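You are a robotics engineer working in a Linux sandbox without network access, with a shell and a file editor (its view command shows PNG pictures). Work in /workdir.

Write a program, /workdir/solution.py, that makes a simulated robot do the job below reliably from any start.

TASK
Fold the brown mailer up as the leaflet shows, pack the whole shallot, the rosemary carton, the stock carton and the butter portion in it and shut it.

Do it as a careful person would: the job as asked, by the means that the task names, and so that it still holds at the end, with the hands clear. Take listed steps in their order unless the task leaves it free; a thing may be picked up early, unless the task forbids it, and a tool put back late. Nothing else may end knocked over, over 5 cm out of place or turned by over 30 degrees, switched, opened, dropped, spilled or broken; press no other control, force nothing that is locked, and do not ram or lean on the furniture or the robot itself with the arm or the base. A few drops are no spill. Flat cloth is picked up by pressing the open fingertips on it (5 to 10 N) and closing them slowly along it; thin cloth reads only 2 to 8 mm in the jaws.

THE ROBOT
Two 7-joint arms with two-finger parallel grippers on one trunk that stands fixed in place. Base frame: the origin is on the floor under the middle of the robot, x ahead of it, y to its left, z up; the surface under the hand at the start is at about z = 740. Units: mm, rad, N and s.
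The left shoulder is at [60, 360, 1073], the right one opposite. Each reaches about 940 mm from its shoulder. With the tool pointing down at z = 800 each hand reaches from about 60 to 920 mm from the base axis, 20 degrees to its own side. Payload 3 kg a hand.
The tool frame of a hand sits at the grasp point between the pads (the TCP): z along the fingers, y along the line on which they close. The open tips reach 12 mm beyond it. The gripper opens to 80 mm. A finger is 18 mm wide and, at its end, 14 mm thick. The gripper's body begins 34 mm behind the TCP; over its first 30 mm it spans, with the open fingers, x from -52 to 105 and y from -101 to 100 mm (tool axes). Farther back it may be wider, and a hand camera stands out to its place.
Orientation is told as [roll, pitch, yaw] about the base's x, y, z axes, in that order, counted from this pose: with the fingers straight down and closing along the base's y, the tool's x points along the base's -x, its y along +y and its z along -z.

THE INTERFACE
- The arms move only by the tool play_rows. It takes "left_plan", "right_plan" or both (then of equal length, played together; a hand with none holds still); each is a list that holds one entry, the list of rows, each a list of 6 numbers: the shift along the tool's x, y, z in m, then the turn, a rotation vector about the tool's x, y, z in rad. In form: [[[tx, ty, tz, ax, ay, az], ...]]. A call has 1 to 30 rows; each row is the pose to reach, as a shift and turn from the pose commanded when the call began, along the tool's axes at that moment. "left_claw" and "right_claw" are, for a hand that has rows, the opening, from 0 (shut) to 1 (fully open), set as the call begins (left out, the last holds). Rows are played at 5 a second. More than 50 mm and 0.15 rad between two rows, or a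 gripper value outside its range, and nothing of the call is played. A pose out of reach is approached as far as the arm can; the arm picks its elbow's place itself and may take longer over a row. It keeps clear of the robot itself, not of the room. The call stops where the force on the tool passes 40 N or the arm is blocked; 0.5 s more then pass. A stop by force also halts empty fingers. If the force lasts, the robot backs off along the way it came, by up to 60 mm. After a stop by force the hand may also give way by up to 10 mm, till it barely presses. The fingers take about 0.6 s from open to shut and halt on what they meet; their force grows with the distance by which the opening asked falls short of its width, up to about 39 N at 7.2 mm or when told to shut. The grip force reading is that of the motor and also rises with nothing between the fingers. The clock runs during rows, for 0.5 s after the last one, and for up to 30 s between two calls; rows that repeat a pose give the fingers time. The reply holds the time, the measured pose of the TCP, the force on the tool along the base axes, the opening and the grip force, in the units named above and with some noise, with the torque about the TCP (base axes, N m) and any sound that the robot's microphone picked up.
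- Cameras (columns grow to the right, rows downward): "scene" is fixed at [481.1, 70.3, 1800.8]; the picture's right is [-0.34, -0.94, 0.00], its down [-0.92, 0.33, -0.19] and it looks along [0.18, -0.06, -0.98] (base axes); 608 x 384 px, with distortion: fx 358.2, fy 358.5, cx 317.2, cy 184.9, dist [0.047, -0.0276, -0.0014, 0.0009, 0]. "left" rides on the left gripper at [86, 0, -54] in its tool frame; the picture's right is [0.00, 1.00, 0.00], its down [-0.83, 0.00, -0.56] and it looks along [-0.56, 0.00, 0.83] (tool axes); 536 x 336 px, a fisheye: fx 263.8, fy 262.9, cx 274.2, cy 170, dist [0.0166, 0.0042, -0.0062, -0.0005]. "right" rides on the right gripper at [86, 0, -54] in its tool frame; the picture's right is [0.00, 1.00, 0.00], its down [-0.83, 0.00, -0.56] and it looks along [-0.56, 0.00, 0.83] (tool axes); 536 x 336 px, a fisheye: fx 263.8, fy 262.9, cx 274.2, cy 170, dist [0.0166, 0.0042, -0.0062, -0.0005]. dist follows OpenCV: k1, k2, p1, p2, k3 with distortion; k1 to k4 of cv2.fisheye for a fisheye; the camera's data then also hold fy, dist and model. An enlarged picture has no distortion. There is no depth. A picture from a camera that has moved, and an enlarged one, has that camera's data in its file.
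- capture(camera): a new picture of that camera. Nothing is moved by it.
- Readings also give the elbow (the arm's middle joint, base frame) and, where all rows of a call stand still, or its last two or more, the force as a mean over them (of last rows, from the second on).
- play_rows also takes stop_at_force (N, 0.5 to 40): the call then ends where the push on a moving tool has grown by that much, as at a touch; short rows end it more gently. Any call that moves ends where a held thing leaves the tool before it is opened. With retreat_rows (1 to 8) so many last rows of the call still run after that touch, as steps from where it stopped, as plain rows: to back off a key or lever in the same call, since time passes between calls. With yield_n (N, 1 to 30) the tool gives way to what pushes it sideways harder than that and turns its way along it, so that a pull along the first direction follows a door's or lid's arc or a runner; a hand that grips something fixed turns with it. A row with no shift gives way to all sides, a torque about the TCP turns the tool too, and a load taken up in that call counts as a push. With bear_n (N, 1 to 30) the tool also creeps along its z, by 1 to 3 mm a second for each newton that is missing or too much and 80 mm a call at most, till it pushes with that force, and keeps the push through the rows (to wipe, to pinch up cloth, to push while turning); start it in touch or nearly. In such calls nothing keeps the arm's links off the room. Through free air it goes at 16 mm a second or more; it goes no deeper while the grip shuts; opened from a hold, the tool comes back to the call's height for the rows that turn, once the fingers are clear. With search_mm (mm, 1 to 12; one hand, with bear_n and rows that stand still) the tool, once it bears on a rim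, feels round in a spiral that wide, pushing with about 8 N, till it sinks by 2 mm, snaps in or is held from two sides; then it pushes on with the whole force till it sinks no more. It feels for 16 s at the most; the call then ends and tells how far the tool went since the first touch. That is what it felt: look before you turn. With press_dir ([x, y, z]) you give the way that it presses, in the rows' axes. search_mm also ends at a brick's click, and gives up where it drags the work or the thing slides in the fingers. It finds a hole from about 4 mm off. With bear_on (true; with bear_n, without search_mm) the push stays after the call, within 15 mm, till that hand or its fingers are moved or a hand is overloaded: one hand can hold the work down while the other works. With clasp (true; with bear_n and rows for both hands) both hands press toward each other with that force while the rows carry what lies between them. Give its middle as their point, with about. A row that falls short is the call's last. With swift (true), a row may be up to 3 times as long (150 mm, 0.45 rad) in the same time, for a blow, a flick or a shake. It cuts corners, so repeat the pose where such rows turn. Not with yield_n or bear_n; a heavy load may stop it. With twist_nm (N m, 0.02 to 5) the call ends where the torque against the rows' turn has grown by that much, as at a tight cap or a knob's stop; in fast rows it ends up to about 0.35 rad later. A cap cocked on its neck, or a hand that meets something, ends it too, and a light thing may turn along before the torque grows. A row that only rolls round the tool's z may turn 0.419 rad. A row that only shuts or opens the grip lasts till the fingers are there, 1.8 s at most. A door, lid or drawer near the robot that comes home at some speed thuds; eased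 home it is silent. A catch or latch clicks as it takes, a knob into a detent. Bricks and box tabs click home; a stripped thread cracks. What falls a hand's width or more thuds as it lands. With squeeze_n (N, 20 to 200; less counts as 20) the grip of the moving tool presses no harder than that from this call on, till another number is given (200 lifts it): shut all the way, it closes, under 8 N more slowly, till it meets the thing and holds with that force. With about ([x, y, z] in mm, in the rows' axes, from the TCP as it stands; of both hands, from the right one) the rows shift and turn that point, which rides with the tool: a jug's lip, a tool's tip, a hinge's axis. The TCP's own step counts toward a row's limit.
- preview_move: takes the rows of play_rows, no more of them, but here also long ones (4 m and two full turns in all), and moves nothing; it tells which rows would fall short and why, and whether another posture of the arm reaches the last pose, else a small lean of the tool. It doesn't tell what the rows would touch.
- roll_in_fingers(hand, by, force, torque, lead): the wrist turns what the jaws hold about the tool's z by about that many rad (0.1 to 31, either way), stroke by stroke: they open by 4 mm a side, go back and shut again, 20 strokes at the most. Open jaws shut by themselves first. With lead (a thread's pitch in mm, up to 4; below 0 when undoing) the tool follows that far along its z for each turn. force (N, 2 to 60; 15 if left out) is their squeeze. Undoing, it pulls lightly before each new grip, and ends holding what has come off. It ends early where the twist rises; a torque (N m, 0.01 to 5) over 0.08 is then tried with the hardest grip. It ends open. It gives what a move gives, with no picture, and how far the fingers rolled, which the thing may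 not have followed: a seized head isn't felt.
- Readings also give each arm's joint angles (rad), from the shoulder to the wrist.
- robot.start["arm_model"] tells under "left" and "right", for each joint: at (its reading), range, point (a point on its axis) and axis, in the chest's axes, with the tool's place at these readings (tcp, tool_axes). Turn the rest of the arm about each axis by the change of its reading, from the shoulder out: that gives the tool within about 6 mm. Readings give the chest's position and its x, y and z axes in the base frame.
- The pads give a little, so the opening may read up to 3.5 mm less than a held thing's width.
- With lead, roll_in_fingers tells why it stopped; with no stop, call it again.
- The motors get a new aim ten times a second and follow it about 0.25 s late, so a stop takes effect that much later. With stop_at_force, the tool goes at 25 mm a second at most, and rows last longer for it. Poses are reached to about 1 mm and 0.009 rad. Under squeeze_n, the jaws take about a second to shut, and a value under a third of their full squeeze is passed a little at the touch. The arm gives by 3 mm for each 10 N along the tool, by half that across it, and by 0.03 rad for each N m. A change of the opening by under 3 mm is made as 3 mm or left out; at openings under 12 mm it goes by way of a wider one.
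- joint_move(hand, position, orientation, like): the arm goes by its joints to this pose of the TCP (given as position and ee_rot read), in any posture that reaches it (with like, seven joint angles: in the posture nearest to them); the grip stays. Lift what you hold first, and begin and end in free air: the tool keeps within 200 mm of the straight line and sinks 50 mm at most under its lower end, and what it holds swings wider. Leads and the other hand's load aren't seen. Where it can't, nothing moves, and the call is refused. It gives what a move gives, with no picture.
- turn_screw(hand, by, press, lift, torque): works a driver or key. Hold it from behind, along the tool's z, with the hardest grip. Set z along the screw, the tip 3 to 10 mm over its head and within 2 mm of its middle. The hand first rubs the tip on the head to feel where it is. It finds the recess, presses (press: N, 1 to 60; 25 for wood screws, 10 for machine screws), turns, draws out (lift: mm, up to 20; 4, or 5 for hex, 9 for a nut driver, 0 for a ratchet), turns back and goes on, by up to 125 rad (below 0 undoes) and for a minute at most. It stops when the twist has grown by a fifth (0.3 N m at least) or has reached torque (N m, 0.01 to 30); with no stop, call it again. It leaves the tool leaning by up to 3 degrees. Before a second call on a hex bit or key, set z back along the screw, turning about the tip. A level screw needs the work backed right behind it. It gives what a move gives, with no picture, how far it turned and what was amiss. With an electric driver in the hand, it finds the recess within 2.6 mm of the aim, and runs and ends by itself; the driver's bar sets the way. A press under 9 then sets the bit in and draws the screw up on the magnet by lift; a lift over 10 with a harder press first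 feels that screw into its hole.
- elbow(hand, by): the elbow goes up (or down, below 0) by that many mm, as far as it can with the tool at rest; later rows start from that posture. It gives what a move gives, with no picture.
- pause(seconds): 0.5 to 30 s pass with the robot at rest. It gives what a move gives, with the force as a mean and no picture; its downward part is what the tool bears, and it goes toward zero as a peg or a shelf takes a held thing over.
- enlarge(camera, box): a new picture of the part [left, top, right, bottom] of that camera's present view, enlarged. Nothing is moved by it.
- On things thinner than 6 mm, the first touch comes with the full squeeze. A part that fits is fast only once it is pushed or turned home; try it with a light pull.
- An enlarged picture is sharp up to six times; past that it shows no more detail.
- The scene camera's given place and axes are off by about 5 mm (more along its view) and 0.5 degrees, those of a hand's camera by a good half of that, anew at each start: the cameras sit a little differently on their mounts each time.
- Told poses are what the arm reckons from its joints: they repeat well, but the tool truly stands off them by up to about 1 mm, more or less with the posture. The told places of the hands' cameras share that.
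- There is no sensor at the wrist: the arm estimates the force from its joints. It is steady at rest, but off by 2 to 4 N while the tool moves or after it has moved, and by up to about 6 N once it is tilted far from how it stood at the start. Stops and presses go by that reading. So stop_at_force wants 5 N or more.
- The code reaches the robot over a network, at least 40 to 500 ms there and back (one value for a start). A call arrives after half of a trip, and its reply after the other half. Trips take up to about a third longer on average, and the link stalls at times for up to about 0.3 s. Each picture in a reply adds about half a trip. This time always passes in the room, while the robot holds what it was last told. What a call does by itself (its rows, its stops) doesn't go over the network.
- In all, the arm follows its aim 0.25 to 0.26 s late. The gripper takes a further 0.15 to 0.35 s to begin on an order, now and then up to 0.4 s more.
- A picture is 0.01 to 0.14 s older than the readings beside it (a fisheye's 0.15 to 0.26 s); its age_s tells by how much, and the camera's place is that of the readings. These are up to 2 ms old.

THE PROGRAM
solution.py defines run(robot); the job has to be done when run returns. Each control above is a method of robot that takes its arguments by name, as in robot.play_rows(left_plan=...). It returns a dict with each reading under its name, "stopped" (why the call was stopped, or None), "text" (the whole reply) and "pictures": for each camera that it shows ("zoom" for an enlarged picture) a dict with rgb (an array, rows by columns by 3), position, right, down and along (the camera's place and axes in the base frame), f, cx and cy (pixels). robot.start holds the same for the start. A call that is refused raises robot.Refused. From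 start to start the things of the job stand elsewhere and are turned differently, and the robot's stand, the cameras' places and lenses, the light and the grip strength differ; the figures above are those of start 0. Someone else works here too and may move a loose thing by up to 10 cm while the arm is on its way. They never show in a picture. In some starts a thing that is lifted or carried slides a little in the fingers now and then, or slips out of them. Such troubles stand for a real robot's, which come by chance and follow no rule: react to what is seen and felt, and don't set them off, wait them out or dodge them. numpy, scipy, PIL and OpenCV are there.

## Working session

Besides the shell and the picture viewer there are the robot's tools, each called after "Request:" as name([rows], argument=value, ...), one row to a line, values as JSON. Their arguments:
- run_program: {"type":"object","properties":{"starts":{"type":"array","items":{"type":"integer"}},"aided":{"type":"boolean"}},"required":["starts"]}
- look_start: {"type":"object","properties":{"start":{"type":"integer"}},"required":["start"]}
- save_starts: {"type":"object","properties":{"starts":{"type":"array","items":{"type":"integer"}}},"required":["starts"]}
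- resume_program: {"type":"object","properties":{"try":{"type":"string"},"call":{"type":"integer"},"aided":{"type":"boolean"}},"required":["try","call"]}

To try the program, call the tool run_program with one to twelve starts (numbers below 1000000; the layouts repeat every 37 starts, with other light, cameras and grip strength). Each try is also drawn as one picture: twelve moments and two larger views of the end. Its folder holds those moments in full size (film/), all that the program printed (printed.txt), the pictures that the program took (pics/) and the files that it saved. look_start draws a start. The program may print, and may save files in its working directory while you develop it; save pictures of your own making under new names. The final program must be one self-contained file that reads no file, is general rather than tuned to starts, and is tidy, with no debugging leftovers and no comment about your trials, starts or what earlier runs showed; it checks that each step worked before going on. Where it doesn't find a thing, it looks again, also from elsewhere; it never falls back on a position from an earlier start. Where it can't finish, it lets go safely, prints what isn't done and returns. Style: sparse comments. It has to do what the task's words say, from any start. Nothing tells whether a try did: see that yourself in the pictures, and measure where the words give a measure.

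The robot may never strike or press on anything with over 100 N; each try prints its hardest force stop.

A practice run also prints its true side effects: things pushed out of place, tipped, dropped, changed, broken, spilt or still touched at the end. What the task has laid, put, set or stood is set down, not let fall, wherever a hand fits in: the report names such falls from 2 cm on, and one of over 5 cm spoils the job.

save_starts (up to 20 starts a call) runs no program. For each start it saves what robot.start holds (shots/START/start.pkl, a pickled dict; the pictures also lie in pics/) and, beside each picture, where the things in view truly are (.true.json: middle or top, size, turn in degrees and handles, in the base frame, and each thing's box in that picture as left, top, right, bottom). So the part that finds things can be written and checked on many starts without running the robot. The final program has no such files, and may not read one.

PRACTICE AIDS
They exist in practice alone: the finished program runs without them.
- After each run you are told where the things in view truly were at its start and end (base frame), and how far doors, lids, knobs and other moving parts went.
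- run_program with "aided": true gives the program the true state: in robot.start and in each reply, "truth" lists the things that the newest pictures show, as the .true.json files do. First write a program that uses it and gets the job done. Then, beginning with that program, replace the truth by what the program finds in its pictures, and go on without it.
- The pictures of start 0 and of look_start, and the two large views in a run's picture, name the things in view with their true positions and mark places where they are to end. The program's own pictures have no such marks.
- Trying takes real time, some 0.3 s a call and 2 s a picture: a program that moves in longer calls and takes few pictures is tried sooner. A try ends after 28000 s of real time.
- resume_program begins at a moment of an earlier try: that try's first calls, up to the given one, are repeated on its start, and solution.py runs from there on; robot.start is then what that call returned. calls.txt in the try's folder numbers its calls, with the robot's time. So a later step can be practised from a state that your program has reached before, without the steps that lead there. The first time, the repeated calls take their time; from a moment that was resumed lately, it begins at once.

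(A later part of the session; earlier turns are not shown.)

```bash
cd /workdir && cat src/d_poses.py src/e_plan.py
```

```text
# Hand poses in the mailer's frame.

def tip(u, v, z, facing, lean_u=0, lean_v=0, at=(0, 0, 12)):
    """A hand from above with its point `at` on (u, v, z), its camera toward `facing`, leaning toward u and v."""
    R = turn(-lean_v, lean_u) @ turn(z=180 + facing) @ DOWN
    return pose([u, v, z] - R @ at, R)


def presser(u, v, z):
    return tip(u, v, z, 90, 0, 26, (9, 0, 12))


def pusher(u, facing, v, z, lean=0):
    """Shut fingers that push toward the lid."""
    return tip(u, v, z, facing, 0, -lean, (9 * sin(facing), -13.5 * cos(facing), 12))


def plough(u, facing, angle):
    """The pusher behind the front wall when that stands at the angle."""
    lean = np.clip((angle - 15) * 0.75, 0, 30)
    along = np.array([-cos(angle), sin(angle)])
    corner = moved(fold('front', angle), [0, -132, 0])[1:]
    v, z = corner - 12 * (np.array([-sin(lean), cos(lean)]) if angle + lean < 90 else along)
    return pusher(u, facing, v + 2, z, lean)


def front_grip(s, angle):
    return fold('front', angle) @ pose([s * 26, -122, CARD / 2], axes([s, 0, 0], [0, 1, 0]))


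def front_hold(s, angle):
    """A grip on the front wall that leans out of the other hand's way."""
    return fold('front', angle) @ pose([s * 45, -123, CARD / 2], axes([s, 0, 0], [-s * sin(25), cos(25), 0]))


def hinged(s, back_angle, front_angle, slack):
    """The grip on the front wall while the floor swings up about the back crease."""
    return crease(0, 69, 0, -1, back_angle) @ pose([0, slack, 0]) @ front_grip(s, front_angle)


def behind_ear(ear, wall_angle, angle, gap=0):
    """Shut fingers that just touch the outside of an ear."""
    wall, _, outline = PANELS[ear]
    s = ear[1]
    if wall == 'front':
        R = tip(0, 0, 0, 90 - 90 * s, s * 25)[:3, :3]
        point = s * np.interp(angle, [0, 40], [155, 150]), -96, 0
    else:
        R = tip(0, 0, 0, 270 + s * np.interp(angle, [0, 50], [45, 28]), s * np.interp(angle, [30, 110], [40, 27]),
                np.interp(angle, [0, 50], [-10, -20]))[:3, :3]
        point = s * np.interp(angle, [0, 60], [162, 152]), np.interp(angle, [0, 60], [107, 103]), 0
    X = fold(wall, wall_angle) @ fold(ear, angle)
    T = pose(moved(X, point) - 12 * R[:, 2], R)
    inside = moved(inv(X) @ T, fingers(0))
    return pose(-X[:3, 2] * (inside[depth_in(outline, inside) > -0.6, 2].max(initial=0) + gap)) @ T


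def straddle(s, u, z, lean=0, reach=13.5):
    """Half-open fingers across a side wall; the inner one's tip is at (u, z), `reach` from its pad."""
    return tip(s * u, -5, z, 270, s * lean, at=(0, s * (STRADDLE / 2 + reach), 12))


def roll(s, angle):
    """The straddling fingers on the inner wall, which is turned in by the angle from the upright outer wall."""
    wall = fold(('outer', 1), 90) @ fold(('top', 1), 0.6 * angle) @ fold(('inner', 1), 0.4 * angle)
    u, _, z = moved(wall, [229 if angle <= 90 else 215.5, 0, 0])
    return straddle(s, u, z, reach=13.5 if angle <= 90 else 0)


def lid_frame(angle):
    return pose([0, 0.7, 0]) @ fold('back', 89.5) @ fold('lid', angle)


def from_side(s, u, v, z, slant=0):
    """A level hand beside the upright lid; it is given in the flat lid's place."""
    return pose([s * u, v, z], axes([0, cos(slant), sin(slant)], [-s, 0, 0]))


def flap_grip(s, angle, press=0):
    R = axes([0, 1, 0], [-s * cos(12), -sin(12), 0])
    return pose([0, -press, 0]) @ fold('flap', angle) @ pose([s * 78, 298.6, CARD / 2] - 12 * R[:, 2], R)


def wing_grip(s, angle):
    return fold(('wing', s), angle) @ from_side(s, 143, 217, CARD / 2)


def wing_palm(s, angle, gap):
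    """The open hand with its palm on the wing's edge."""
    return from_side(s, 63 + 53.3 * cos(angle) + 1.6 * sin(angle) + gap, 227, 53.3 * sin(angle) - 20.4, 3)


def wing_cage(s, u, opening, gap):
    """One finger behind the lid and the other, with its tip at u, against the wing."""
    return from_side(s, u + 12, 217, opening / 2 - gap)


def lid_cage(s, flap_angle, press=2):
    """One finger behind the lid and the other on the flap, in the flat lid's place."""
    R = axes([s, 0, 0], [0, -cos(40), sin(40)])
    point = moved(fold('flap', flap_angle), [0, 298.6 - press, 0])
    return pose(point - R @ [0, s * CAGE / 2, 12], R)


def on_lid(s, angle, lean):
    """The cage's rear finger on the lid."""
    R = axes([s, 0, 0], [0, sin(lean), -cos(lean)])
    return pose(moved(lid_frame(angle), [0, 229, 0]) - R @ [0, -s * CAGE / 2, 12], R)


def on_wall(s, u, z):
    """Nearly level, open fingers over the top of a side wall."""
    R = axes([0, 0, 1], [-s * cos(8), 0, -sin(8)])
    return pose([s * u, 0, 66.3 + z] - R @ [-9, 0, 12], R)


STRADDLE, CAGE = 48, 43.5
# The blank's outline with a margin, and the room that a hand needs before its front wall.
EXTENT = [(s * u, v, 0) for s in (-1, 1) for u, v in ((254, 80), (254, -80), (165, 255), (100, 338), (184, -145), (70, -225))]
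# Where each grocery goes: u, v, its turn, how far off its middle it is held, and how far it is slid to the back wall.
PACKING = {'butter': (12, 31, 0, 19, 8), 'rosemary': (-47, 9, 0, 0, 9),
           'stock': (54, -11, 0, 10, 0), 'shallot': (6, -31, 33, 0, 0)}


# Planning: which hand does what, in which posture.

SWIVELS = 5, 25, 50


class Planner:
    def __init__(self, hands, room):
        self.hands, self.room = hands, room
        self.relief = room.relief()
        self.x = min(480.0, room.depth - 262)

    def bench(self, hand):
        """Where the mailer lies while this hand raises the back wall."""
        return on_table(self.x, 120 * hand.side, 90 + 90 * hand.side)

    def centre(self):
        return on_table(self.x + 20, 0, -90)

    def options(self, hand, poses, opening):
        """The swivels at which the hand can pass the poses, each with the joints' slack and route."""
        cloud = np.r_[BODY, fingers(opening)]
        if any(self.room.clashes(self.relief, moved(T, cloud)) for T in poses):
            return []
        routes = [(swivel, hand.arm.route(poses, hand.arm.posture(poses[0], swivel))) for swivel in SWIVELS]
        return [(swivel, hand.arm.slack(route), route) for swivel, route in routes if hand.arm.slack(route) > 4]

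    def front(self, M):
        """How to raise the front wall: the pushing hand, its u and facing, and the swivels of pusher and presser."""
        plans = []
        for hand in self.hands:
            for u in (-40, 0, 40):
                for presser_swivel, presser_slack, (_, pressing) in self.options(
                        hand.other, M @ [presser(u, 15, 110), presser(u, 15, 0)], 80):
                    bones = hand.other.arm.bones(pressing)
                    for facing in (0, 180):
                        poses = [pusher(u, facing, -160, 110), pusher(u, facing, -139, 0), plough(u, facing, 55),
                                 plough(u, facing, 95), pusher(u, facing, -145, 55, 30)]
                        for swivel, slack, route in self.options(hand, M @ poses, 0):
                            gap = min(arm_gap(bones, hand.arm.bones(q)) for q in route)
                            score = min(slack, presser_slack, (gap + 20) / 3, 22) - (swivel + presser_swivel) / 100
                            plans.append((score, (hand, u, facing, swivel, presser_swivel)))
        score, plan = max(plans, key=lambda entry: entry[0], default=(0, None))
        return plan if score > 6 else None

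    def shove(self, M, distance):
        """How both hands push the flat blank toward its lid: for each its u, facing and swivel."""
        plans = []
        for s in (-1, 1):
            plan, score = {}, np.inf
            for hand in self.hands:
                u = 210 * s * hand.side
                ways = [(slack, facing, swivel, route) for facing in (0, 90, 180, 270)
                        for swivel, slack, route in self.options(
                            hand, M @ [pusher(u, facing, v, z) for v, z in ((-80, 90), (-75, 0), (distance - 65, 0))], 0)]
                plan[hand] = (u, *max(ways, key=lambda way: min(way[0], 25) - way[2] / 100, default=(0, 0, 0, None)))
                score = min(score, plan[hand][1])
            if score:
                gap = min(arm_gap(*[hand.arm.bones(plan[hand][4][k]) for hand in self.hands]) for k in range(3))
                plans.append((min(score, gap / 3), {hand: (u, facing, swivel) for hand, (u, _, facing, swivel, _) in plan.items()}))
        score, plan = max(plans, key=lambda entry: entry[0], default=(0, None))
        return plan if score > 4 else None

    def ways(self, M, goal):
        """Places for the blank from M to the goal: it is turned where there is room all round."""
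        pivot = pose([0, 95, 0])
        start, end = (M @ pivot)[:2, 3], (goal @ pivot)[:2, 3]
        spot = min(self.room.depth - 312, 520), 0
        change = wrap(yaw_of(goal) - yaw_of(M))
        for corner in (start, (start[0], 0)):
            for yaw in yaw_of(M) + np.array([change, change - 360 * np.sign(change)]):
                if abs(yaw - yaw_of(M)) < 230:
                    keys = [(*point, yaw_of(M)) for point in (start, corner, spot)] + [(*spot, yaw), (*end, yaw)]
                    yield [M] + [on_table(*key) @ inv(pivot) for key in steps(keys, 12)]

    def drag(self, M, front_angle):
        """How to bring the blank to a bench: the dragging hand, its side and swivel, the places, the bench's hand."""
        plans = []
        rim = MAILER.rim({'x': 0, 'y': 0, 'yaw': 0, 'front': 88})[0] - [0, 0, TABLE]
        for folder in self.hands:
            for places in self.ways(M, self.bench(folder)):
                brushes = sum(self.room.clashes(self.relief, moved(place, rim)) for place in places[2:])
                length = sum(apart(A, B)[1] for A, B in zip(places, places[1:]))
                for hand in self.hands:
                    for s in (-1, 1):
                        grip = front_grip(s, front_angle)
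                        poses = [M @ hover(grip, 170), M @ grip] + [place @ front_grip(s, 88) for place in places[::3]]
                        for swivel, slack, _ in self.options(hand, poses, 32):
                            score = min(slack, 20) - brushes / 5 - length / 60 - swivel / 100 + (hand is folder) / 2
                            plans.append((score, (hand, s, swivel, places, folder)))
        return max(plans, key=lambda entry: entry[0], default=(0, None))[1]

    def grasp(self, item, height, offset, relief):
        """The best way to take an item: its cost, the hand, the pose and the opening."""
        plans = []
        for hand in self.hands:
            for yaw in item['yaw'], item['yaw'] + 180:
                T = above(item['x'], item['y'], height + 12, yaw) @ pose([offset, 0, 0])
                slack = hand.arm.slack(hand.arm.route([up(T, 110), T], hand.arm.posture(up(T, 110), 10)))
                for spare in (22, 12) * int(slack > 4):
                    opening = item['size'][1] + spare
                    clashes = self.room.clashes(relief, moved(T, np.r_[BODY, fingers(opening)]))
                    cost = clashes + abs(wrap(yaw + 20 * hand.side)) / 180 - spare / 50 + 2 * (slack < 12)
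                    plans.append((cost + max(0, -hand.side * item['y']) / 10, hand, T, opening))
        return min(plans, key=lambda entry: entry[0], default=(np.inf, None, None, None))

    def free_spot(self, item, hand, relief, needed):
        """The nearest place on the hand's side where the item is out of the way and easy to take again."""
        spots = grid(range(290, 790, 12), np.arange(340, 620, 12) * hand.side, (0, 90))
        cost = norm(spots[:, :2] - [item['x'], item['y']], axis=1) + 0.6 * np.abs(spots[:, 0] - 500) + spots[:, 2]
        taken = needed | ~self.room.bare | (relief > 0)
        for x, y, yaw in spots[np.argsort(cost)]:
            spot = {**item, 'x': x, 'y': y, 'yaw': -yaw * hand.side}
            if not taken[self.room.draw([footprint(spot, 10)])].any():
                cost, taker, T, _ = self.grasp(spot, 12, 0, cv2.dilate(relief, np.ones((5, 5))))
                if cost < 0.5 and taker is hand:
                    return spot
        raise Failed('there is no free spot on the table')


def hover(T, height):
    T = back(T, 80)
    return up(T, height - T[2, 3])
```

```bash
cd /workdir && sed -n 1,420p src/f_job.py
```

```text
class Job:
    def __init__(self, robot):
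        self.rig = Rig(robot)
        self.hands = self.rig.left, self.rig.right
        self.cameras = {name: Camera(name) for name in ('scene', 'left', 'right')}
        self.scene = self.box = self.room = self.planner = None
        self.items, self.packed = {}, []
        self.lead = self.rig.right
        self.swivel = 10

    def steps(self):
        yield 'find the mailer and the groceries', self.survey
        yield 'raise the front wall', self.raise_front
        yield 'raise the back wall', self.raise_back
        for first in (True, False):
            for ear in ('front ear', 'back ear'):
                yield f'fold in a {ear}', lambda ear=ear, first=first: self.fold_ear(ear, self.worker(first))
        for first in (False, True):
            yield 'roll and lock a side wall', lambda first=first: self.fold_side(self.worker(first))
        for name in PACKING:
            yield f'pack the {name}', lambda name=name: self.pack(name)
        yield 'crease the tuck flap', self.crease_flap
        yield 'fold in the lid wings', self.crease_wings
        yield 'shut the lid', self.shut

    def attempt(self, step, tries=4):
        for remaining in reversed(range(tries)):
            try:
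                return step()
            except Failed as trouble:
                print(f'Trouble: {trouble}')
                self.withdraw()
                if not remaining:
                    raise
                if self.planner:
                    self.try_to(self.observe)

    @staticmethod
    def try_to(action, *arguments):
        try:
            action(*arguments)
        except Failed as trouble:
            print(f'Trouble: {trouble}')
            return False
        return True

    @property
    def M(self):
        return frame_of(self.box)

    def angle(self, name):
        return self.box.get(name, 0.0)

    def work(self, paths, **options):
        """Moves hands along poses given in the mailer's frame."""
        return self.rig.move({hand: self.M @ np.array(path) for hand, path in paths.items()}, **options)

    def both(self, path_of, **options):
        """Moves both hands, each on its own side of the centred mailer."""
        self.work({hand: path_of(-hand.side) for hand in self.hands}, **options)

    def rest(self, hand, opening=80):
        hand.travel(above(470, 320 * hand.side, 280, -60 * hand.side, -18), self.swivel, opening)

    def stand_aside(self, hand):
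        hand.travel(above(340, 580 * hand.side, 310, -60 * hand.side, -20), 0, 80)

    def withdraw(self):
        """Lets go of everything and brings the hands to rest."""
        for hand in self.hands:
            self.try_to(self.back_off, hand)
        for hand in sorted(self.hands, key=lambda hand: hand.side * hand.aim[1, 3], reverse=True):
            self.try_to(self.rest, hand)

    def back_off(self, hand):
        if hand.holds in GOODS and hand.width() > 12:
            self.set_down(hand, self.items[hand.holds])
        hand.holds = None
        if hand.aim[2, 3] < TABLE + 250:
            if hand.width() < 60:
                hand.grip(hand.width() + (8 if hand.width() > 25 else 20), squeeze_n=200)
            hand.move(back(hand.aim, 70 if hand.aim[2, 2] < -0.5 else 130), speed=15)
        hand.move(up(hand.aim, max(0, TABLE + (310 if self.box and self.angle('back') else 200) - hand.aim[2, 3])))

    # Looking

    def view(self, name):
        return View(self.cameras[name], self.rig.call('capture', camera=name)['pictures'][name])

    def zoom(self, points, margin):
        uv = self.scene.project(np.reshape(points, (-1, 3)))
        size = np.array(self.scene.rgb.shape[1::-1])
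        box = np.r_[np.clip(uv.min(0) - margin / 3, 0, size - 40), np.clip(uv.max(0) + margin / 3, 40, size)]
        reply = self.rig.call('enlarge', camera='scene', box=box.astype(int).tolist())
        return View(self.cameras['scene'], reply['pictures']['zoom'])

    def sweep(self, x, y, height, yaw, pitch):
        self.rig.move({hand: above(x, y * hand.side, height, yaw * hand.side, pitch) for hand in self.hands}, hold=1)
        return [self.view(hand.name) for hand in self.hands]

    def survey(self):
        views = self.sweep(430, 360, 320, 0, 25)
        self.scene = self.view('scene')
        views.append(self.scene)
        box = search(MAILER, {'x': 540, 'y': 0, 'yaw': 0}, views, 'card', 320, 10, range(0, 360, 6))
        close = self.zoom(MAILER.rim(box), 60)
        views += self.sweep(540, 260, 270, -90, 10) + self.sweep(640, 230, 260, -165, 0)
        box, _, share, count = fit(MAILER, box, {'x': 50, 'y': 50, 'yaw': 20}, views + [close],
                                   reaches=(30, 20, 12, 8, 5, 3, 2.5), calibrate=True)
        if share < 0.85 or count < 400:
            raise Failed('the mailer was not found')
        self.box = box
        self.items = {name: find_item(name, views) for name in GOODS}
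        for name, item in self.items.items():
            self.items[name] = item or self.find(name)
        self.room = Room(views, box, self.items.values())
        self.planner = Planner(self.hands, self.room)

    def find(self, name):
        """Looks for a grocery all over the table, from one place after another."""
        for place in ((430, 360, 320, 0, 25), (620, 440, 320, -30, 10), (400, 480, 320, -70, 25)):
            item = find_item(name, self.sweep(*place) + [self.view('scene')])
            if item:
                return item
        raise Failed(f'the {name} was not found')

    def observe(self, *unsure):
        """Updates the mailer's place and creases; the unsure ones may stand anyhow. Tells how far it has moved."""
        views = [self.view(hand.name) for hand in self.hands]
        for wide in (False, True):
            box = dict(self.box)
            if wide:
                views.append(self.zoom(MAILER.rim(box), 130))
                box = search(MAILER, box, views, 'card', 140, 7, range(-60, 61, 4))
            for name in unsure:
                box[name] = scan(box, name, range(0, 121, 6), views)
            doubt = {'x': 15, 'y': 15, 'yaw': 6, **{name: 5 for name in PANELS if box.get(name) or name in unsure}}
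            box, spread, share, count = fit(MAILER, box, doubt, views)
            if share > 0.8 and count > 60 and max(spread['x'], spread['y'], 3 * spread['yaw']) < 2:
                distance, angle = apart(self.M, frame_of(box))
                self.box = box
                return distance + 3 * angle
        raise Failed('the mailer is not seen clearly')

    def confirm(self, *unsure):
        if self.observe(*unsure) > 20:
            raise Failed('the mailer has moved')

    def check(self, name, expected, least):
        self.box[name] = expected
        self.observe(name)
        if self.angle(name) < least:
            raise Failed(f'the crease {name} stands at {self.angle(name):.0f} degrees')

    # The groceries

    def relief(self, without):
        height = self.room.relief([item for name, item in self.items.items() if name != without])
        points = np.r_[MAILER.face(self.box), MAILER.rim(self.box)[1]]
        np.maximum.at(height, tuple(self.room.cells(points).T), points[:, 2] - TABLE)
        return height

    def grasp(self, name, offset=0):
        return self.planner.grasp(self.items[name], 10.5 if name == 'shallot' else 12, offset, self.relief(name))

    def pick(self, name, offset=0):
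        """Takes a grocery, looking again just before the fingers go down. Tells by which hand."""
        looked = None
        for _ in range(6):
            _, hand, T, opening = self.grasp(name, offset)
            if hand is None:
                raise Failed(f'the {name} is out of reach')
            if looked and looked[0] is hand and max(apart(T, looked[1])) < 12:
                break
            if self.crosses(hand, T):
                self.stand_aside(hand.other)
            hand.travel(up(T, 110), 10, opening)
            item = self.items[name]
            seen = find_item(name, [self.view(hand.name)], item['x'], item['y'], 170)
            self.items[name], looked = seen or self.find(name), seen and (hand, T)
        else:
            raise Failed(f'the {name} does not stay put')
        hand.move(up(T, 35), opening=opening)
        if hand.move(T, speed=5, hold=1, stop_at_force=7):
            raise Failed(f'the fingers met something beside the {name}')
        hand.grip(0, 6, squeeze_n=20)
        if abs(hand.width() + 1 - self.items[name]['size'][1]) > 5:
            raise Failed(f'missed the {name}')
        hand.holds = name
        return hand

    @staticmethod
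    def crosses(hand, T):
        return hand.side * (T[1, 3] - hand.other.aim[1, 3]) < 450

    def carry(self, hand, goal):
        """Carries the held grocery to a place over the goal, as low as what lies between allows."""
        relief = self.relief(hand.holds)
        length, width, _ = self.items[hand.holds]['size']
        cloud = np.r_[BODY, fingers(width), block(-length / 2 - 20, length / 2 + 20, -width / 2, width / 2, 22, 36, 8)]
        for height in (45, 65, 85, 120, 160, 320):
            start, end = (up(T, TABLE + height - T[2, 3]) for T in (hand.aim, goal))
            if not any(self.room.clashes(relief, moved(T, cloud)) for T in between(start, end, hand.side, 16)):
                break
        hand.move([start, end], speed=30)

    def set_down(self, hand, spot):
        yaw = spot['yaw'] + 180 * round(wrap(yaw_of(hand.aim @ pose([0, 0, 0], DOWN)) - spot['yaw']) / 180)
        T = above(spot['x'], spot['y'], 24, yaw)
        if apart(hand.aim, T)[0] > 15:
            self.carry(hand, T)
        hand.move(T, speed=5, stop_at_force=7)
        self.items[hand.holds] = spot
        self.release(hand, 14)

    @staticmethod
    def release(hand, spare):
        hand.holds = None
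        hand.grip(hand.width() + spare, 3, squeeze_n=200)
        hand.move(up(hand.aim, 95), hold=1)

    def clear_way(self, places):
        """Parks the groceries that lie where the mailer and the hands will pass."""
        outline = cv2.convexHull(np.concatenate([moved(M, EXTENT)[:, :2] for M in places]).astype(np.float32))
        needed = self.room.draw([outline[:, 0], rectangle(0, 1100, -335, 335)])
        while True:
            names = [name for name, item in self.items.items() if needed[self.room.draw([footprint(item)])].any()]
            if not names:
                return
            self.attempt(lambda: self.park(min(names, key=lambda name: self.grasp(name)[0]), needed))

    def park(self, name, needed):
        hand = self.pick(name)
        self.set_down(hand, self.planner.free_spot(self.items[name], hand, self.relief(name), needed))
        self.rest(hand)

    def pack(self, name):
        self.let_go()
        self.swivel = 15
        self.centre()
        u, v, twist, offset, slide = PACKING[name]
        hand = self.pick(name, offset)

        def over(z, v=v - slide):
            return tip(u, v, z, 270 + twist) @ pose([offset, 0, 0])
        self.carry(hand, self.M @ tip(-260 * hand.side, -65, 105, 270))
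        self.work({hand: [tip(-260 * hand.side, -65, 105, 270), over(105, -50), over(105)]}, hold=1)
        seen = self.in_hand(hand)
        if abs(seen - offset) > 9:
            raise Failed(f'the {name} has slid in the fingers')
        offset = max(seen, v - 13)
        self.confirm()
        if self.work({hand: [over(92), over(72)]}, speed=5, stop_at_force=7):
            raise Failed(f'the {name} met a wall')
        self.work({hand: over(45)}, speed=15)
        if not self.work({hand: over(21)}, speed=4, stop_at_force=7) and slide:
            self.work({hand: over(21, v)}, speed=4, hold=1)
        self.release(hand, 7)
        item = self.items[name] = placed_at(self.items[name], self.M @ pose([u, v, 0], turn(z=90 + twist)))
        seen = find_item(name, [self.view(hand.name)], item['x'], item['y'], 90)
        self.work({hand: [tip(u, -65, 115, 270), tip(-260 * hand.side, -65, 150, 270)]})
        if not seen:
            raise Failed(f'the {name} is not in the mailer')
        self.items[name] = seen
        self.packed.append(name)

    def in_hand(self, hand):
        """How far off its middle the grocery is held."""
        T, item = hand.at(), self.items[hand.holds]
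        seen = fit_item(hand.holds, item['size'], [self.view(hand.name)], T[0, 3], T[1, 3], T[2, 3] - TABLE - 24)
        if seen['score'] < 0.15:
            raise Failed(f'the {hand.holds} is not seen in the hand')
        return (T[:2, 3] - [seen['x'], seen['y']]) @ T[:2, 0]

    # The front and back walls

    def raise_front(self):
        if self.angle('front') > 40:
            return
        for distance in range(0, 240, 40):
            M = self.M @ pose([0, distance, 0])
            plan = self.planner.front(M)
            drag = plan and self.planner.drag(M, 55)
            shove = drag and distance and self.planner.shove(self.M, distance)
            if drag and (shove or not distance):
                break
        else:
            raise Failed('the front wall is out of reach')
        self.clear_way([self.M] + drag[3][:25])
        if shove:
            self.shove(shove, distance)
            plan = self.planner.front(self.M) or plan
        hand, u, facing, swivel, presser_swivel = plan
        self.stand_aside(hand)
        hand.other.travel(self.M @ presser(u, 15, 110), presser_swivel, 80)
        self.work({hand.other: presser(u, 15, 14)})
        self.work({hand.other: presser(u, 15, -7)}, speed=4, hold=1)
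        hand.travel(self.M @ pusher(u, facing, -160, 110), swivel, 0)
        self.confirm()
        if self.angle('front') < 12:
            self.lift_edge(hand, u, facing)
        self.work({hand: [pusher(u, facing, -142, 20), pusher(u, facing, -140, 4)]}, speed=10, hold=1)
        self.work({hand: [plough(u, facing, angle) for angle in range(15, 96, 4)]})
        self.rig.pause(10)
        self.work({hand: [plough(u, facing, angle) for angle in (85, 75, 65)]
                   + [pusher(u, facing, -145, 55, 30), pusher(u, facing, -160, 110, 10)]}, speed=15)
        self.work({hand.other: [presser(u, 15, 20), presser(u, 60, 130)]}, hold=1)
        self.check('front', 55, 40)
        self.withdraw()

    def lift_edge(self, hand, u, facing):
        """Lifts the flat front wall by the friction of a fingertip on its edge, so that it stays a little open."""
        self.work({hand: [pusher(u, facing, -145, 25), pusher(u, facing, -139, 6)]}, speed=15, hold=1)
        floor = 0.4 - hand.feel(self.M @ pusher(u, facing, -139, 0), np.array([0, 0, -1]), 2.5)
        self.work({hand: [pusher(u, facing, -139, floor), pusher(u, facing, -137, floor)]}, speed=2, hold=1)
        width = 63 - hand.feel(self.M @ pusher(u, facing, -132, floor), self.M[:3, 1], 3)
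        arc = [(-69 - (width - 3 - 0.3 * min(angle, 6)) * cos(angle), floor + width * sin(angle))
               for angle in range(2, 41, 2)]
        self.work({hand: [pusher(u, facing, v, z) for v, z in arc]}, hold=1)
        self.work({hand: pusher(u, facing, -150, 45)}, speed=10)

    def shove(self, plan, distance):
        def move(*points, **options):
            self.work({hand: [pusher(u, facing, v, z) for v, z in points]
                       for hand, (u, facing, _) in plan.items()}, **options)
        for hand, (u, facing, swivel) in plan.items():
            hand.travel(self.M @ pusher(u, facing, -80, 90), swivel, 0)
        self.confirm()
        move((-75, 20), (-75, 0.8), speed=10, hold=1)
        move((distance - 65, 0.8), speed=8)
        move((distance - 80, 10), (distance - 80, 130), hold=1)
        self.box = placed_at(self.box, self.M @ pose([0, distance, 0]))
        self.confirm()
        self.withdraw()

    def pinch(self, hand, grip_at, swivel, height=170):
        """Takes the front wall between the fingers."""
        start = grip_at(self.angle('front'))
        hand.travel(self.M @ hover(start, height), swivel, 32)
        self.work({hand: hover(start, 140)}, hold=1)
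        self.confirm()
        grip = grip_at(self.angle('front'))
        self.work({hand: back(grip, 40)})
        self.work({hand: grip}, speed=12, hold=1)
        hand.grip(0, 5, squeeze_n=200)
        if not 1.5 < hand.width() < 6:
            raise Failed('missed the front wall')
        hand.holds = 'mailer'

    def unpinch(self, hand, grip_at, angle):
        self.work({hand: grip_at(angle)}, speed=5, spin=4)
        self.box['front'], hand.holds = angle, None
        hand.grip(26, 3)
        self.work({hand: hover(grip_at(angle), 140)}, hold=1)

    def drag(self, hand, s, places):
        """Slides the pinched mailer through the places, with its front wall upright."""
        grip = front_grip(s, 88)
        self.work({hand: [front_grip(s, angle) for angle in np.linspace(self.angle('front'), 88, 4)]}, spin=5)
        shift = inv(places[0]) @ self.M
        try:
            hand.move([up(M @ blend(shift, np.eye(4), t) @ grip, 3) for M, t in zip(places, np.linspace(0, 1, len(places)))]
                      + [places[-1] @ grip], speed=18, spin=4.5, hold=1)
        finally:
            self.box = placed_at(self.box, hand.aim @ inv(grip))

    def near(self, goal, distance, angle):
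        return np.less(apart(self.M, goal), (distance, angle)).all()

    def raise_back(self):
        hand = self.lead.other
        if not self.near(self.planner.bench(hand), 20, 7):
            plan = self.planner.drag(self.M, self.angle('front'))
            if not plan:
                raise Failed('the mailer cannot be brought within reach')
            dragger, s, swivel, places, hand = plan
            self.lead = hand.other
            self.clear_way(places[:25])
            self.stand_aside(dragger.other)
            self.pinch(dragger, lambda angle: front_grip(s, angle), swivel, 320 if self.angle('back') else 170)
            self.drag(dragger, s, places)
            self.unpinch(dragger, lambda angle: front_grip(s, angle), 60)
            self.observe('front')
            self.withdraw()
            if not self.near(self.planner.bench(hand), 20, 7):
                raise Failed('the mailer has not followed the hand')
        s, helper = hand.side, hand.other

        def swing(*keys):
            self.work({hand: [hinged(s, *key) for key in steps(keys, 5)]}, speed=12, spin=4.6)
        self.pinch(hand, lambda angle: front_grip(s, angle), 8)
        if self.angle('back') < 50:
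            self.work({hand: front_grip(s, 55)}, speed=5, spin=4)
            if self.angle('back') < 20:
                helper.travel(self.M @ presser(0, 308, 120), 8, 80)
                self.box['front'] = 55
                self.confirm()
                self.work({helper: presser(0, 308, 12)})
                self.work({helper: presser(0, 308, -4)}, speed=2, hold=1)
            swing((0, 55, 0), (10, 60, 2), (20, 65, 4), (45, 55, 4), (70, 28, 4), (87, 12, 7))
            if self.angle('back') < 20:
                self.work({helper: [presser(0, 310, 20), presser(0, 370, 140)]})
            self.stand_aside(helper)
            self.box['back'] = 30
            swing((87, 12, 7), (110, 15, 7), (125, 15, 7), (138, 15, 7))
            self.rig.pause(12)
            swing((138, 15, 7), (110, 15, 6), (85, 20, 3), (60, 30, 0), (30, 45, 0), (0, 70, 0))
        swing((0, 70, 0), (0, 100, 0), (0, 127, 0))
        self.rig.pause(12)
        swing((0, 127, 0), (0, 100, 0), (0, 75, 0))
        self.unpinch(hand, lambda angle: front_grip(s, angle), 75)
        self.check('back', 64, 50)

    # The side walls

    def worker(self, first):
        return self.lead.other if first else self.lead
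```

```bash
cd /workdir && sed -n 421,1000p src/f_job.py
```

```text
    def centre(self):
        """Turns and slides the mailer to the middle, with its front toward the robot."""
        goal, hand = self.planner.centre(), self.lead
        if self.near(goal, 30, 7):
            return
        s = -hand.side
        self.let_go()
        self.stand_aside(hand.other)
        hand.move(up(hand.aim, max(0, TABLE + 320 - hand.aim[2, 3])))
        self.pinch(hand, lambda angle: front_grip(s, angle), 45, 320)
        rest = self.angle('front')
        self.drag(hand, s, [blend(self.M, goal, t) for t in np.linspace(0, 1, 13)])
        self.unpinch(hand, lambda angle: front_grip(s, angle), rest)
        self.rest(hand.other)
        self.observe()
        if not self.near(goal, 30, 7):
            raise Failed('the mailer has not followed the hand')

    def hold(self, hand):
        """Has this hand hold the front wall upright and press the mailer onto the table."""
        self.swivel = 60
        self.centre()
        if not hand.holds:
            self.let_go()
            self.rest(hand.other)
            self.pinch(hand, lambda angle: front_hold(-hand.side, angle), 60)
            self.box['front'] = 90
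            self.work({hand: front_hold(-hand.side, 90)}, speed=5, spin=4)
            self.work({hand: up(front_hold(-hand.side, 90), -7)}, speed=2, hold=1)
            self.confirm()

    def let_go(self):
        for hand in self.hands:
            if hand.holds:
                locked = any(self.angle(('inner', s)) > 80 for s in (-1, 1))
                self.work({hand: front_hold(-hand.side, 90)}, speed=4)
                self.unpinch(hand, lambda angle: front_hold(-hand.side, angle), 90 if locked else 76)
                self.rest(hand)

    def fold_ear(self, kind, hand):
        s = -hand.side
        ear = kind, s
        self.hold(hand.other)
        wall = self.angle(PANELS[ear][0])

        def outward(angle, gap, u, z):
            return pose([s * u, 0, z]) @ behind_ear(ear, wall, angle, gap)
        self.work({hand: outward(0, 10, 80, 60)}, opening=0)
        self.work({hand: [outward(0, 10, 35, 8), outward(0, 10, 0, 0)]}, speed=20)
        self.work({hand: [behind_ear(ear, wall, angle) for angle in np.linspace(0, 135, 19)]}, speed=8)
        self.rig.pause(10)
        self.work({hand: [behind_ear(ear, wall, angle) for angle in range(125, 59, -10)] + [outward(60, 0, 60, 50)]},
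                  speed=15)
        self.rest(hand)
        self.check(ear, 82, 62)

    def fold_side(self, hand):
        s = -hand.side
        self.hold(hand.other)
        self.lift_side(hand, s)
        unloaded = hand.read('wrist_force')[2]
        self.work({hand: [roll(s, angle) for angle in range(63, 85, 3)]}, hold=1)
        for angle in range(90, 136, 5):
            self.work({hand: roll(s, angle)}, speed=1.5, hold=1)
            for _ in range(15):
                if hand.read('wrist_force')[2] - unloaded < 13:
                    break
                self.rig.pause(2)
        locked = self.lock_side(hand, s)
        self.rest(hand)
        self.box.update({('top', s): 88, ('inner', s): 92, ('front ear', s): 90, ('back ear', s): 90, 'back': 88.5})
        self.check(('outer', s), 90, 83)
        if not locked:
            raise Failed('the tabs have not clicked')

    def lift_side(self, hand, s):
        """Lifts the box to get a finger to the side's edge, and swings the outer wall up."""
        def held(angle, z):
            return up(front_hold(-s, angle), z)
        if self.angle(('inner', -s)) > 80:
            lift = [held(90, z) for z in (2, 23, 15, 7, 0)]
        else:
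            lift = [held(75, 3), held(72, 42), held(74, 28), held(77, 14), held(80, 0)]
        self.work({hand.other: [held(90, 0)] + lift[:2]}, speed=10, hold=1)
        self.work({hand: [straddle(s, 262, 90, 8), straddle(s, 250, 14, 8)]}, opening=STRADDLE)
        self.work({hand: straddle(s, 236, 14, 8)}, speed=3, hold=1)
        self.work({hand: [straddle(s, u, z, 8) for u, z in ((235, 17), (231, 22), (225, 30))], hand.other: lift[2:]},
                  speed=4, hold=1)
        self.work({hand.other: [held(90, 0), held(90, -7)]}, speed=3, hold=1)
        arc = (25, 116, 8), (35, 112, 5), (50, 108, 0), (70, 108, 0), (90, 108, 0), (105, 107, 0), (116, 105, 0)
        self.work({hand: [straddle(s, 108 + r * cos(a), r * sin(a), lean) for a, r, lean in arc]}, speed=6, hold=1)

    def lock_side(self, hand, s):
        """Squeezes the double wall together and presses it down until its tabs click."""
        def move(*points, **options):
            self.work({hand: [tip(s * u, -5, z, 270, s * lean) for u, z, lean in points]}, **{'speed': 2, **options})
        clicks = self.rig.clicks
        for u, z, opening in ((102, 33, 36), (103, 30, 26), (104, 27, 18)):
            move((u, z, 0), opening=opening, hold=2)
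        for opening in (6.5, 5.5, 7.5, 6.5):
            if hand.width() < 19.5:
                move((105, 25, 0), opening=15 if hand.width() < 12 else None)
                hand.grip(opening, 5)
            for _ in range(3):
                if hand.width() < 13:
                    break
                # The tabs have caught on the floor: rocking the wall frees them.
                move((101, 28, -7), spin=2.3, opening=22, hold=1)
                hand.grip(0)
                move((102, 28, 2), (104, 29, 11), spin=1.15, hold=3)
                move((105, 27, 0), spin=2.3, hold=1)
                if hand.width() < 13:
                    hand.grip(14, 2)
                    move((105, 25, 0))
                    hand.grip(opening, 5)
            if hand.width() > 13:
                break
            move((105, 12, 0), speed=1.5, hold=2)
            for _ in range(5):
                if self.rig.clicks < clicks + 2:
                    self.rig.pause(2)
            if self.rig.clicks > clicks:
                move((105, 10.5, 0), speed=1.5)
                self.rig.pause(3)
                break
        move((105, 23, 0), speed=4)
        hand.grip(28, 3)
        move((105, 120, 0), speed=45)
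        return self.rig.clicks > clicks

    # The lid

    def lid(self):
        return lid_frame(self.angle('lid') + self.angle('back') - 89.5)

    def beside(self, hand, opening):
        hand.travel(self.M @ lid_frame(0) @ from_side(-hand.side, 260, 270, -10), 15, opening)

    def crease_flap(self):
        self.centre()
        hand = self.lead.other
        s = -hand.side
        self.rest(hand.other)
        self.beside(hand, 32)
        self.confirm('flap')
        lid, start = self.lid(), self.angle('flap')
        self.work({hand: lid @ back(flap_grip(s, start), 90)})
        self.work({hand: lid @ flap_grip(s, start)}, speed=20, hold=1)
        hand.grip(0, 5)
        if not 1.5 < hand.width() < 6:
            raise Failed('missed the tuck flap')
        self.work({hand: [lid @ flap_grip(s, angle, 2.5) for angle in np.linspace(start, 100, 17)]})
        self.rig.pause(3)
        self.work({hand: [lid @ flap_grip(s, angle, 1) for angle in np.linspace(95, 55, 7)]})
        self.work({hand: lid @ flap_grip(s, 55)}, opening=24, hold=3)
        self.work({hand: lid @ back(flap_grip(s, 55), 110)})
        self.beside(hand, 32)
        self.check('flap', 55, 40)

    def crease_wings(self):
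        wings = [('wing', s) for s in (-1, 1)]
        self.centre()
        for hand in self.hands:
            self.beside(hand, 32)
        self.confirm(*wings)
        lid = self.lid()
        start = {s: self.angle(('wing', s)) for s in (-1, 1)}
        if min(start.values()) < 40:
            self.open_wings(lid, {s: min(angle, 50) for s, angle in start.items()})
        # Caged between the lid and a finger, the wings are bent far enough to stay square.
        self.both(lambda s: lid @ wing_cage(s, 150, 32, 11), opening=32, hold=2)
        self.both(lambda s: lid @ wing_cage(s, 56, 32, 11), speed=6, hold=1)
        self.both(lambda s: lid @ wing_cage(s, 56, 20, 1), opening=20, hold=4)
        self.rig.pause(6)
        for opening in (36, 56, 76):
            self.both(lambda s: lid @ wing_cage(s, 56, opening, 1), speed=5, opening=opening)
        self.both(lambda s: lid @ [wing_cage(s, 70, 76, 5), wing_cage(s, 230, 76, 5)], hold=1)
        self.box.update({wing: 94 for wing in wings})
        self.observe(*wings)
        if min(map(self.angle, wings)) < 82:
            raise Failed('a wing stands out')

    def open_wings(self, lid, start):
        """Bends the wings by their tips, then pushes them square with the palms."""
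        self.both(lambda s: lid @ back(wing_grip(s, start[s]), 70), opening=32)
        self.both(lambda s: lid @ wing_grip(s, start[s]), speed=20, hold=1)
        self.both(lambda s: lid @ wing_grip(s, start[s]), opening=0, hold=4)
        if not all(1.5 < hand.width() < 6 for hand in self.hands):
            raise Failed('missed a wing')
        loose = {s: max(25, angle) for s, angle in start.items()}
        self.both(lambda s: [lid @ wing_grip(s, angle) for angle in np.linspace(start[s], 50, 15)])
        self.rig.pause(2)
        self.both(lambda s: [lid @ wing_grip(s, angle) for angle in np.linspace(50, loose[s], 6)])
        self.both(lambda s: lid @ wing_grip(s, loose[s]), opening=80, hold=3)
        self.both(lambda s: lid @ wing_palm(s, loose[s], 12), speed=15, hold=1)
        self.both(lambda s: [lid @ wing_palm(s, angle, gap) for angle, gap in np.linspace((loose[s], 0), (90, -1), 12)],
                  speed=7, hold=1)
        self.both(lambda s: lid @ wing_palm(s, 90, 90), speed=20)

    def shut(self):
        self.centre()
        hand, helper = self.lead.other, self.lead
        s = -hand.side
        helper.travel(self.M @ on_wall(-s, 220, 60), 15, 80)
        hand.move(up(hand.aim, max(0, TABLE + 300 - hand.aim[2, 3])))
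        hand.travel(self.M @ tip(s * 60, 30, 300, 90 - 90 * s), 40, CAGE)
        self.confirm('lid')
        self.work({helper: [on_wall(-s, 150, 20), on_wall(-s, 104.5, 4)]})
        self.work({helper: on_wall(-s, 104.5, -5)}, speed=3, hold=1)
        start, flap = self.angle('lid') + self.angle('back') - 89.5, self.angle('flap')
        if start < 68:
            cage = lid_frame(start) @ lid_cage(s, flap)
            self.work({hand: [back(cage, 70), back(cage, 6)]}, speed=20, hold=1)
            self.work({hand: [lid_frame(start) @ lid_cage(s, angle) for angle in np.linspace(flap, 110, 9)]}, speed=3)
            self.work({hand: [lid_frame(angle) @ lid_cage(s, 111) for angle in np.linspace(start, 72.5, 30)]}, speed=6)
            self.work({hand: [on_lid(s, 73.9, 23), on_lid(s, 77.9, 13)]}, speed=2, spin=2.3, hold=1)
        else:
            self.work({hand: up(on_lid(s, start, 0), 15)})
        self.work({hand: on_lid(s, 84.5, 0)}, speed=3, hold=1)
        self.work({hand: on_lid(s, 91.7, 0)}, speed=2, hold=4)
        self.work({hand: up(on_lid(s, 90, 0), 130)}, speed=15)
        self.work({helper: [on_wall(-s, 104.5, 20), on_wall(-s, 230, 60)]}, speed=25)
        self.rest(hand)
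        self.box['flap'] = 90
        self.check('lid', 89, 85)


def run(robot):
    job = Job(robot)
    todo = list(job.steps())
    while todo:
        if not job.try_to(job.attempt, todo[0][1]):
            print('Not done:', '; '.join(name for name, _ in todo))
            return
        todo.pop(0)
    job.withdraw()
    print('The mailer is folded, packed and shut.')
```

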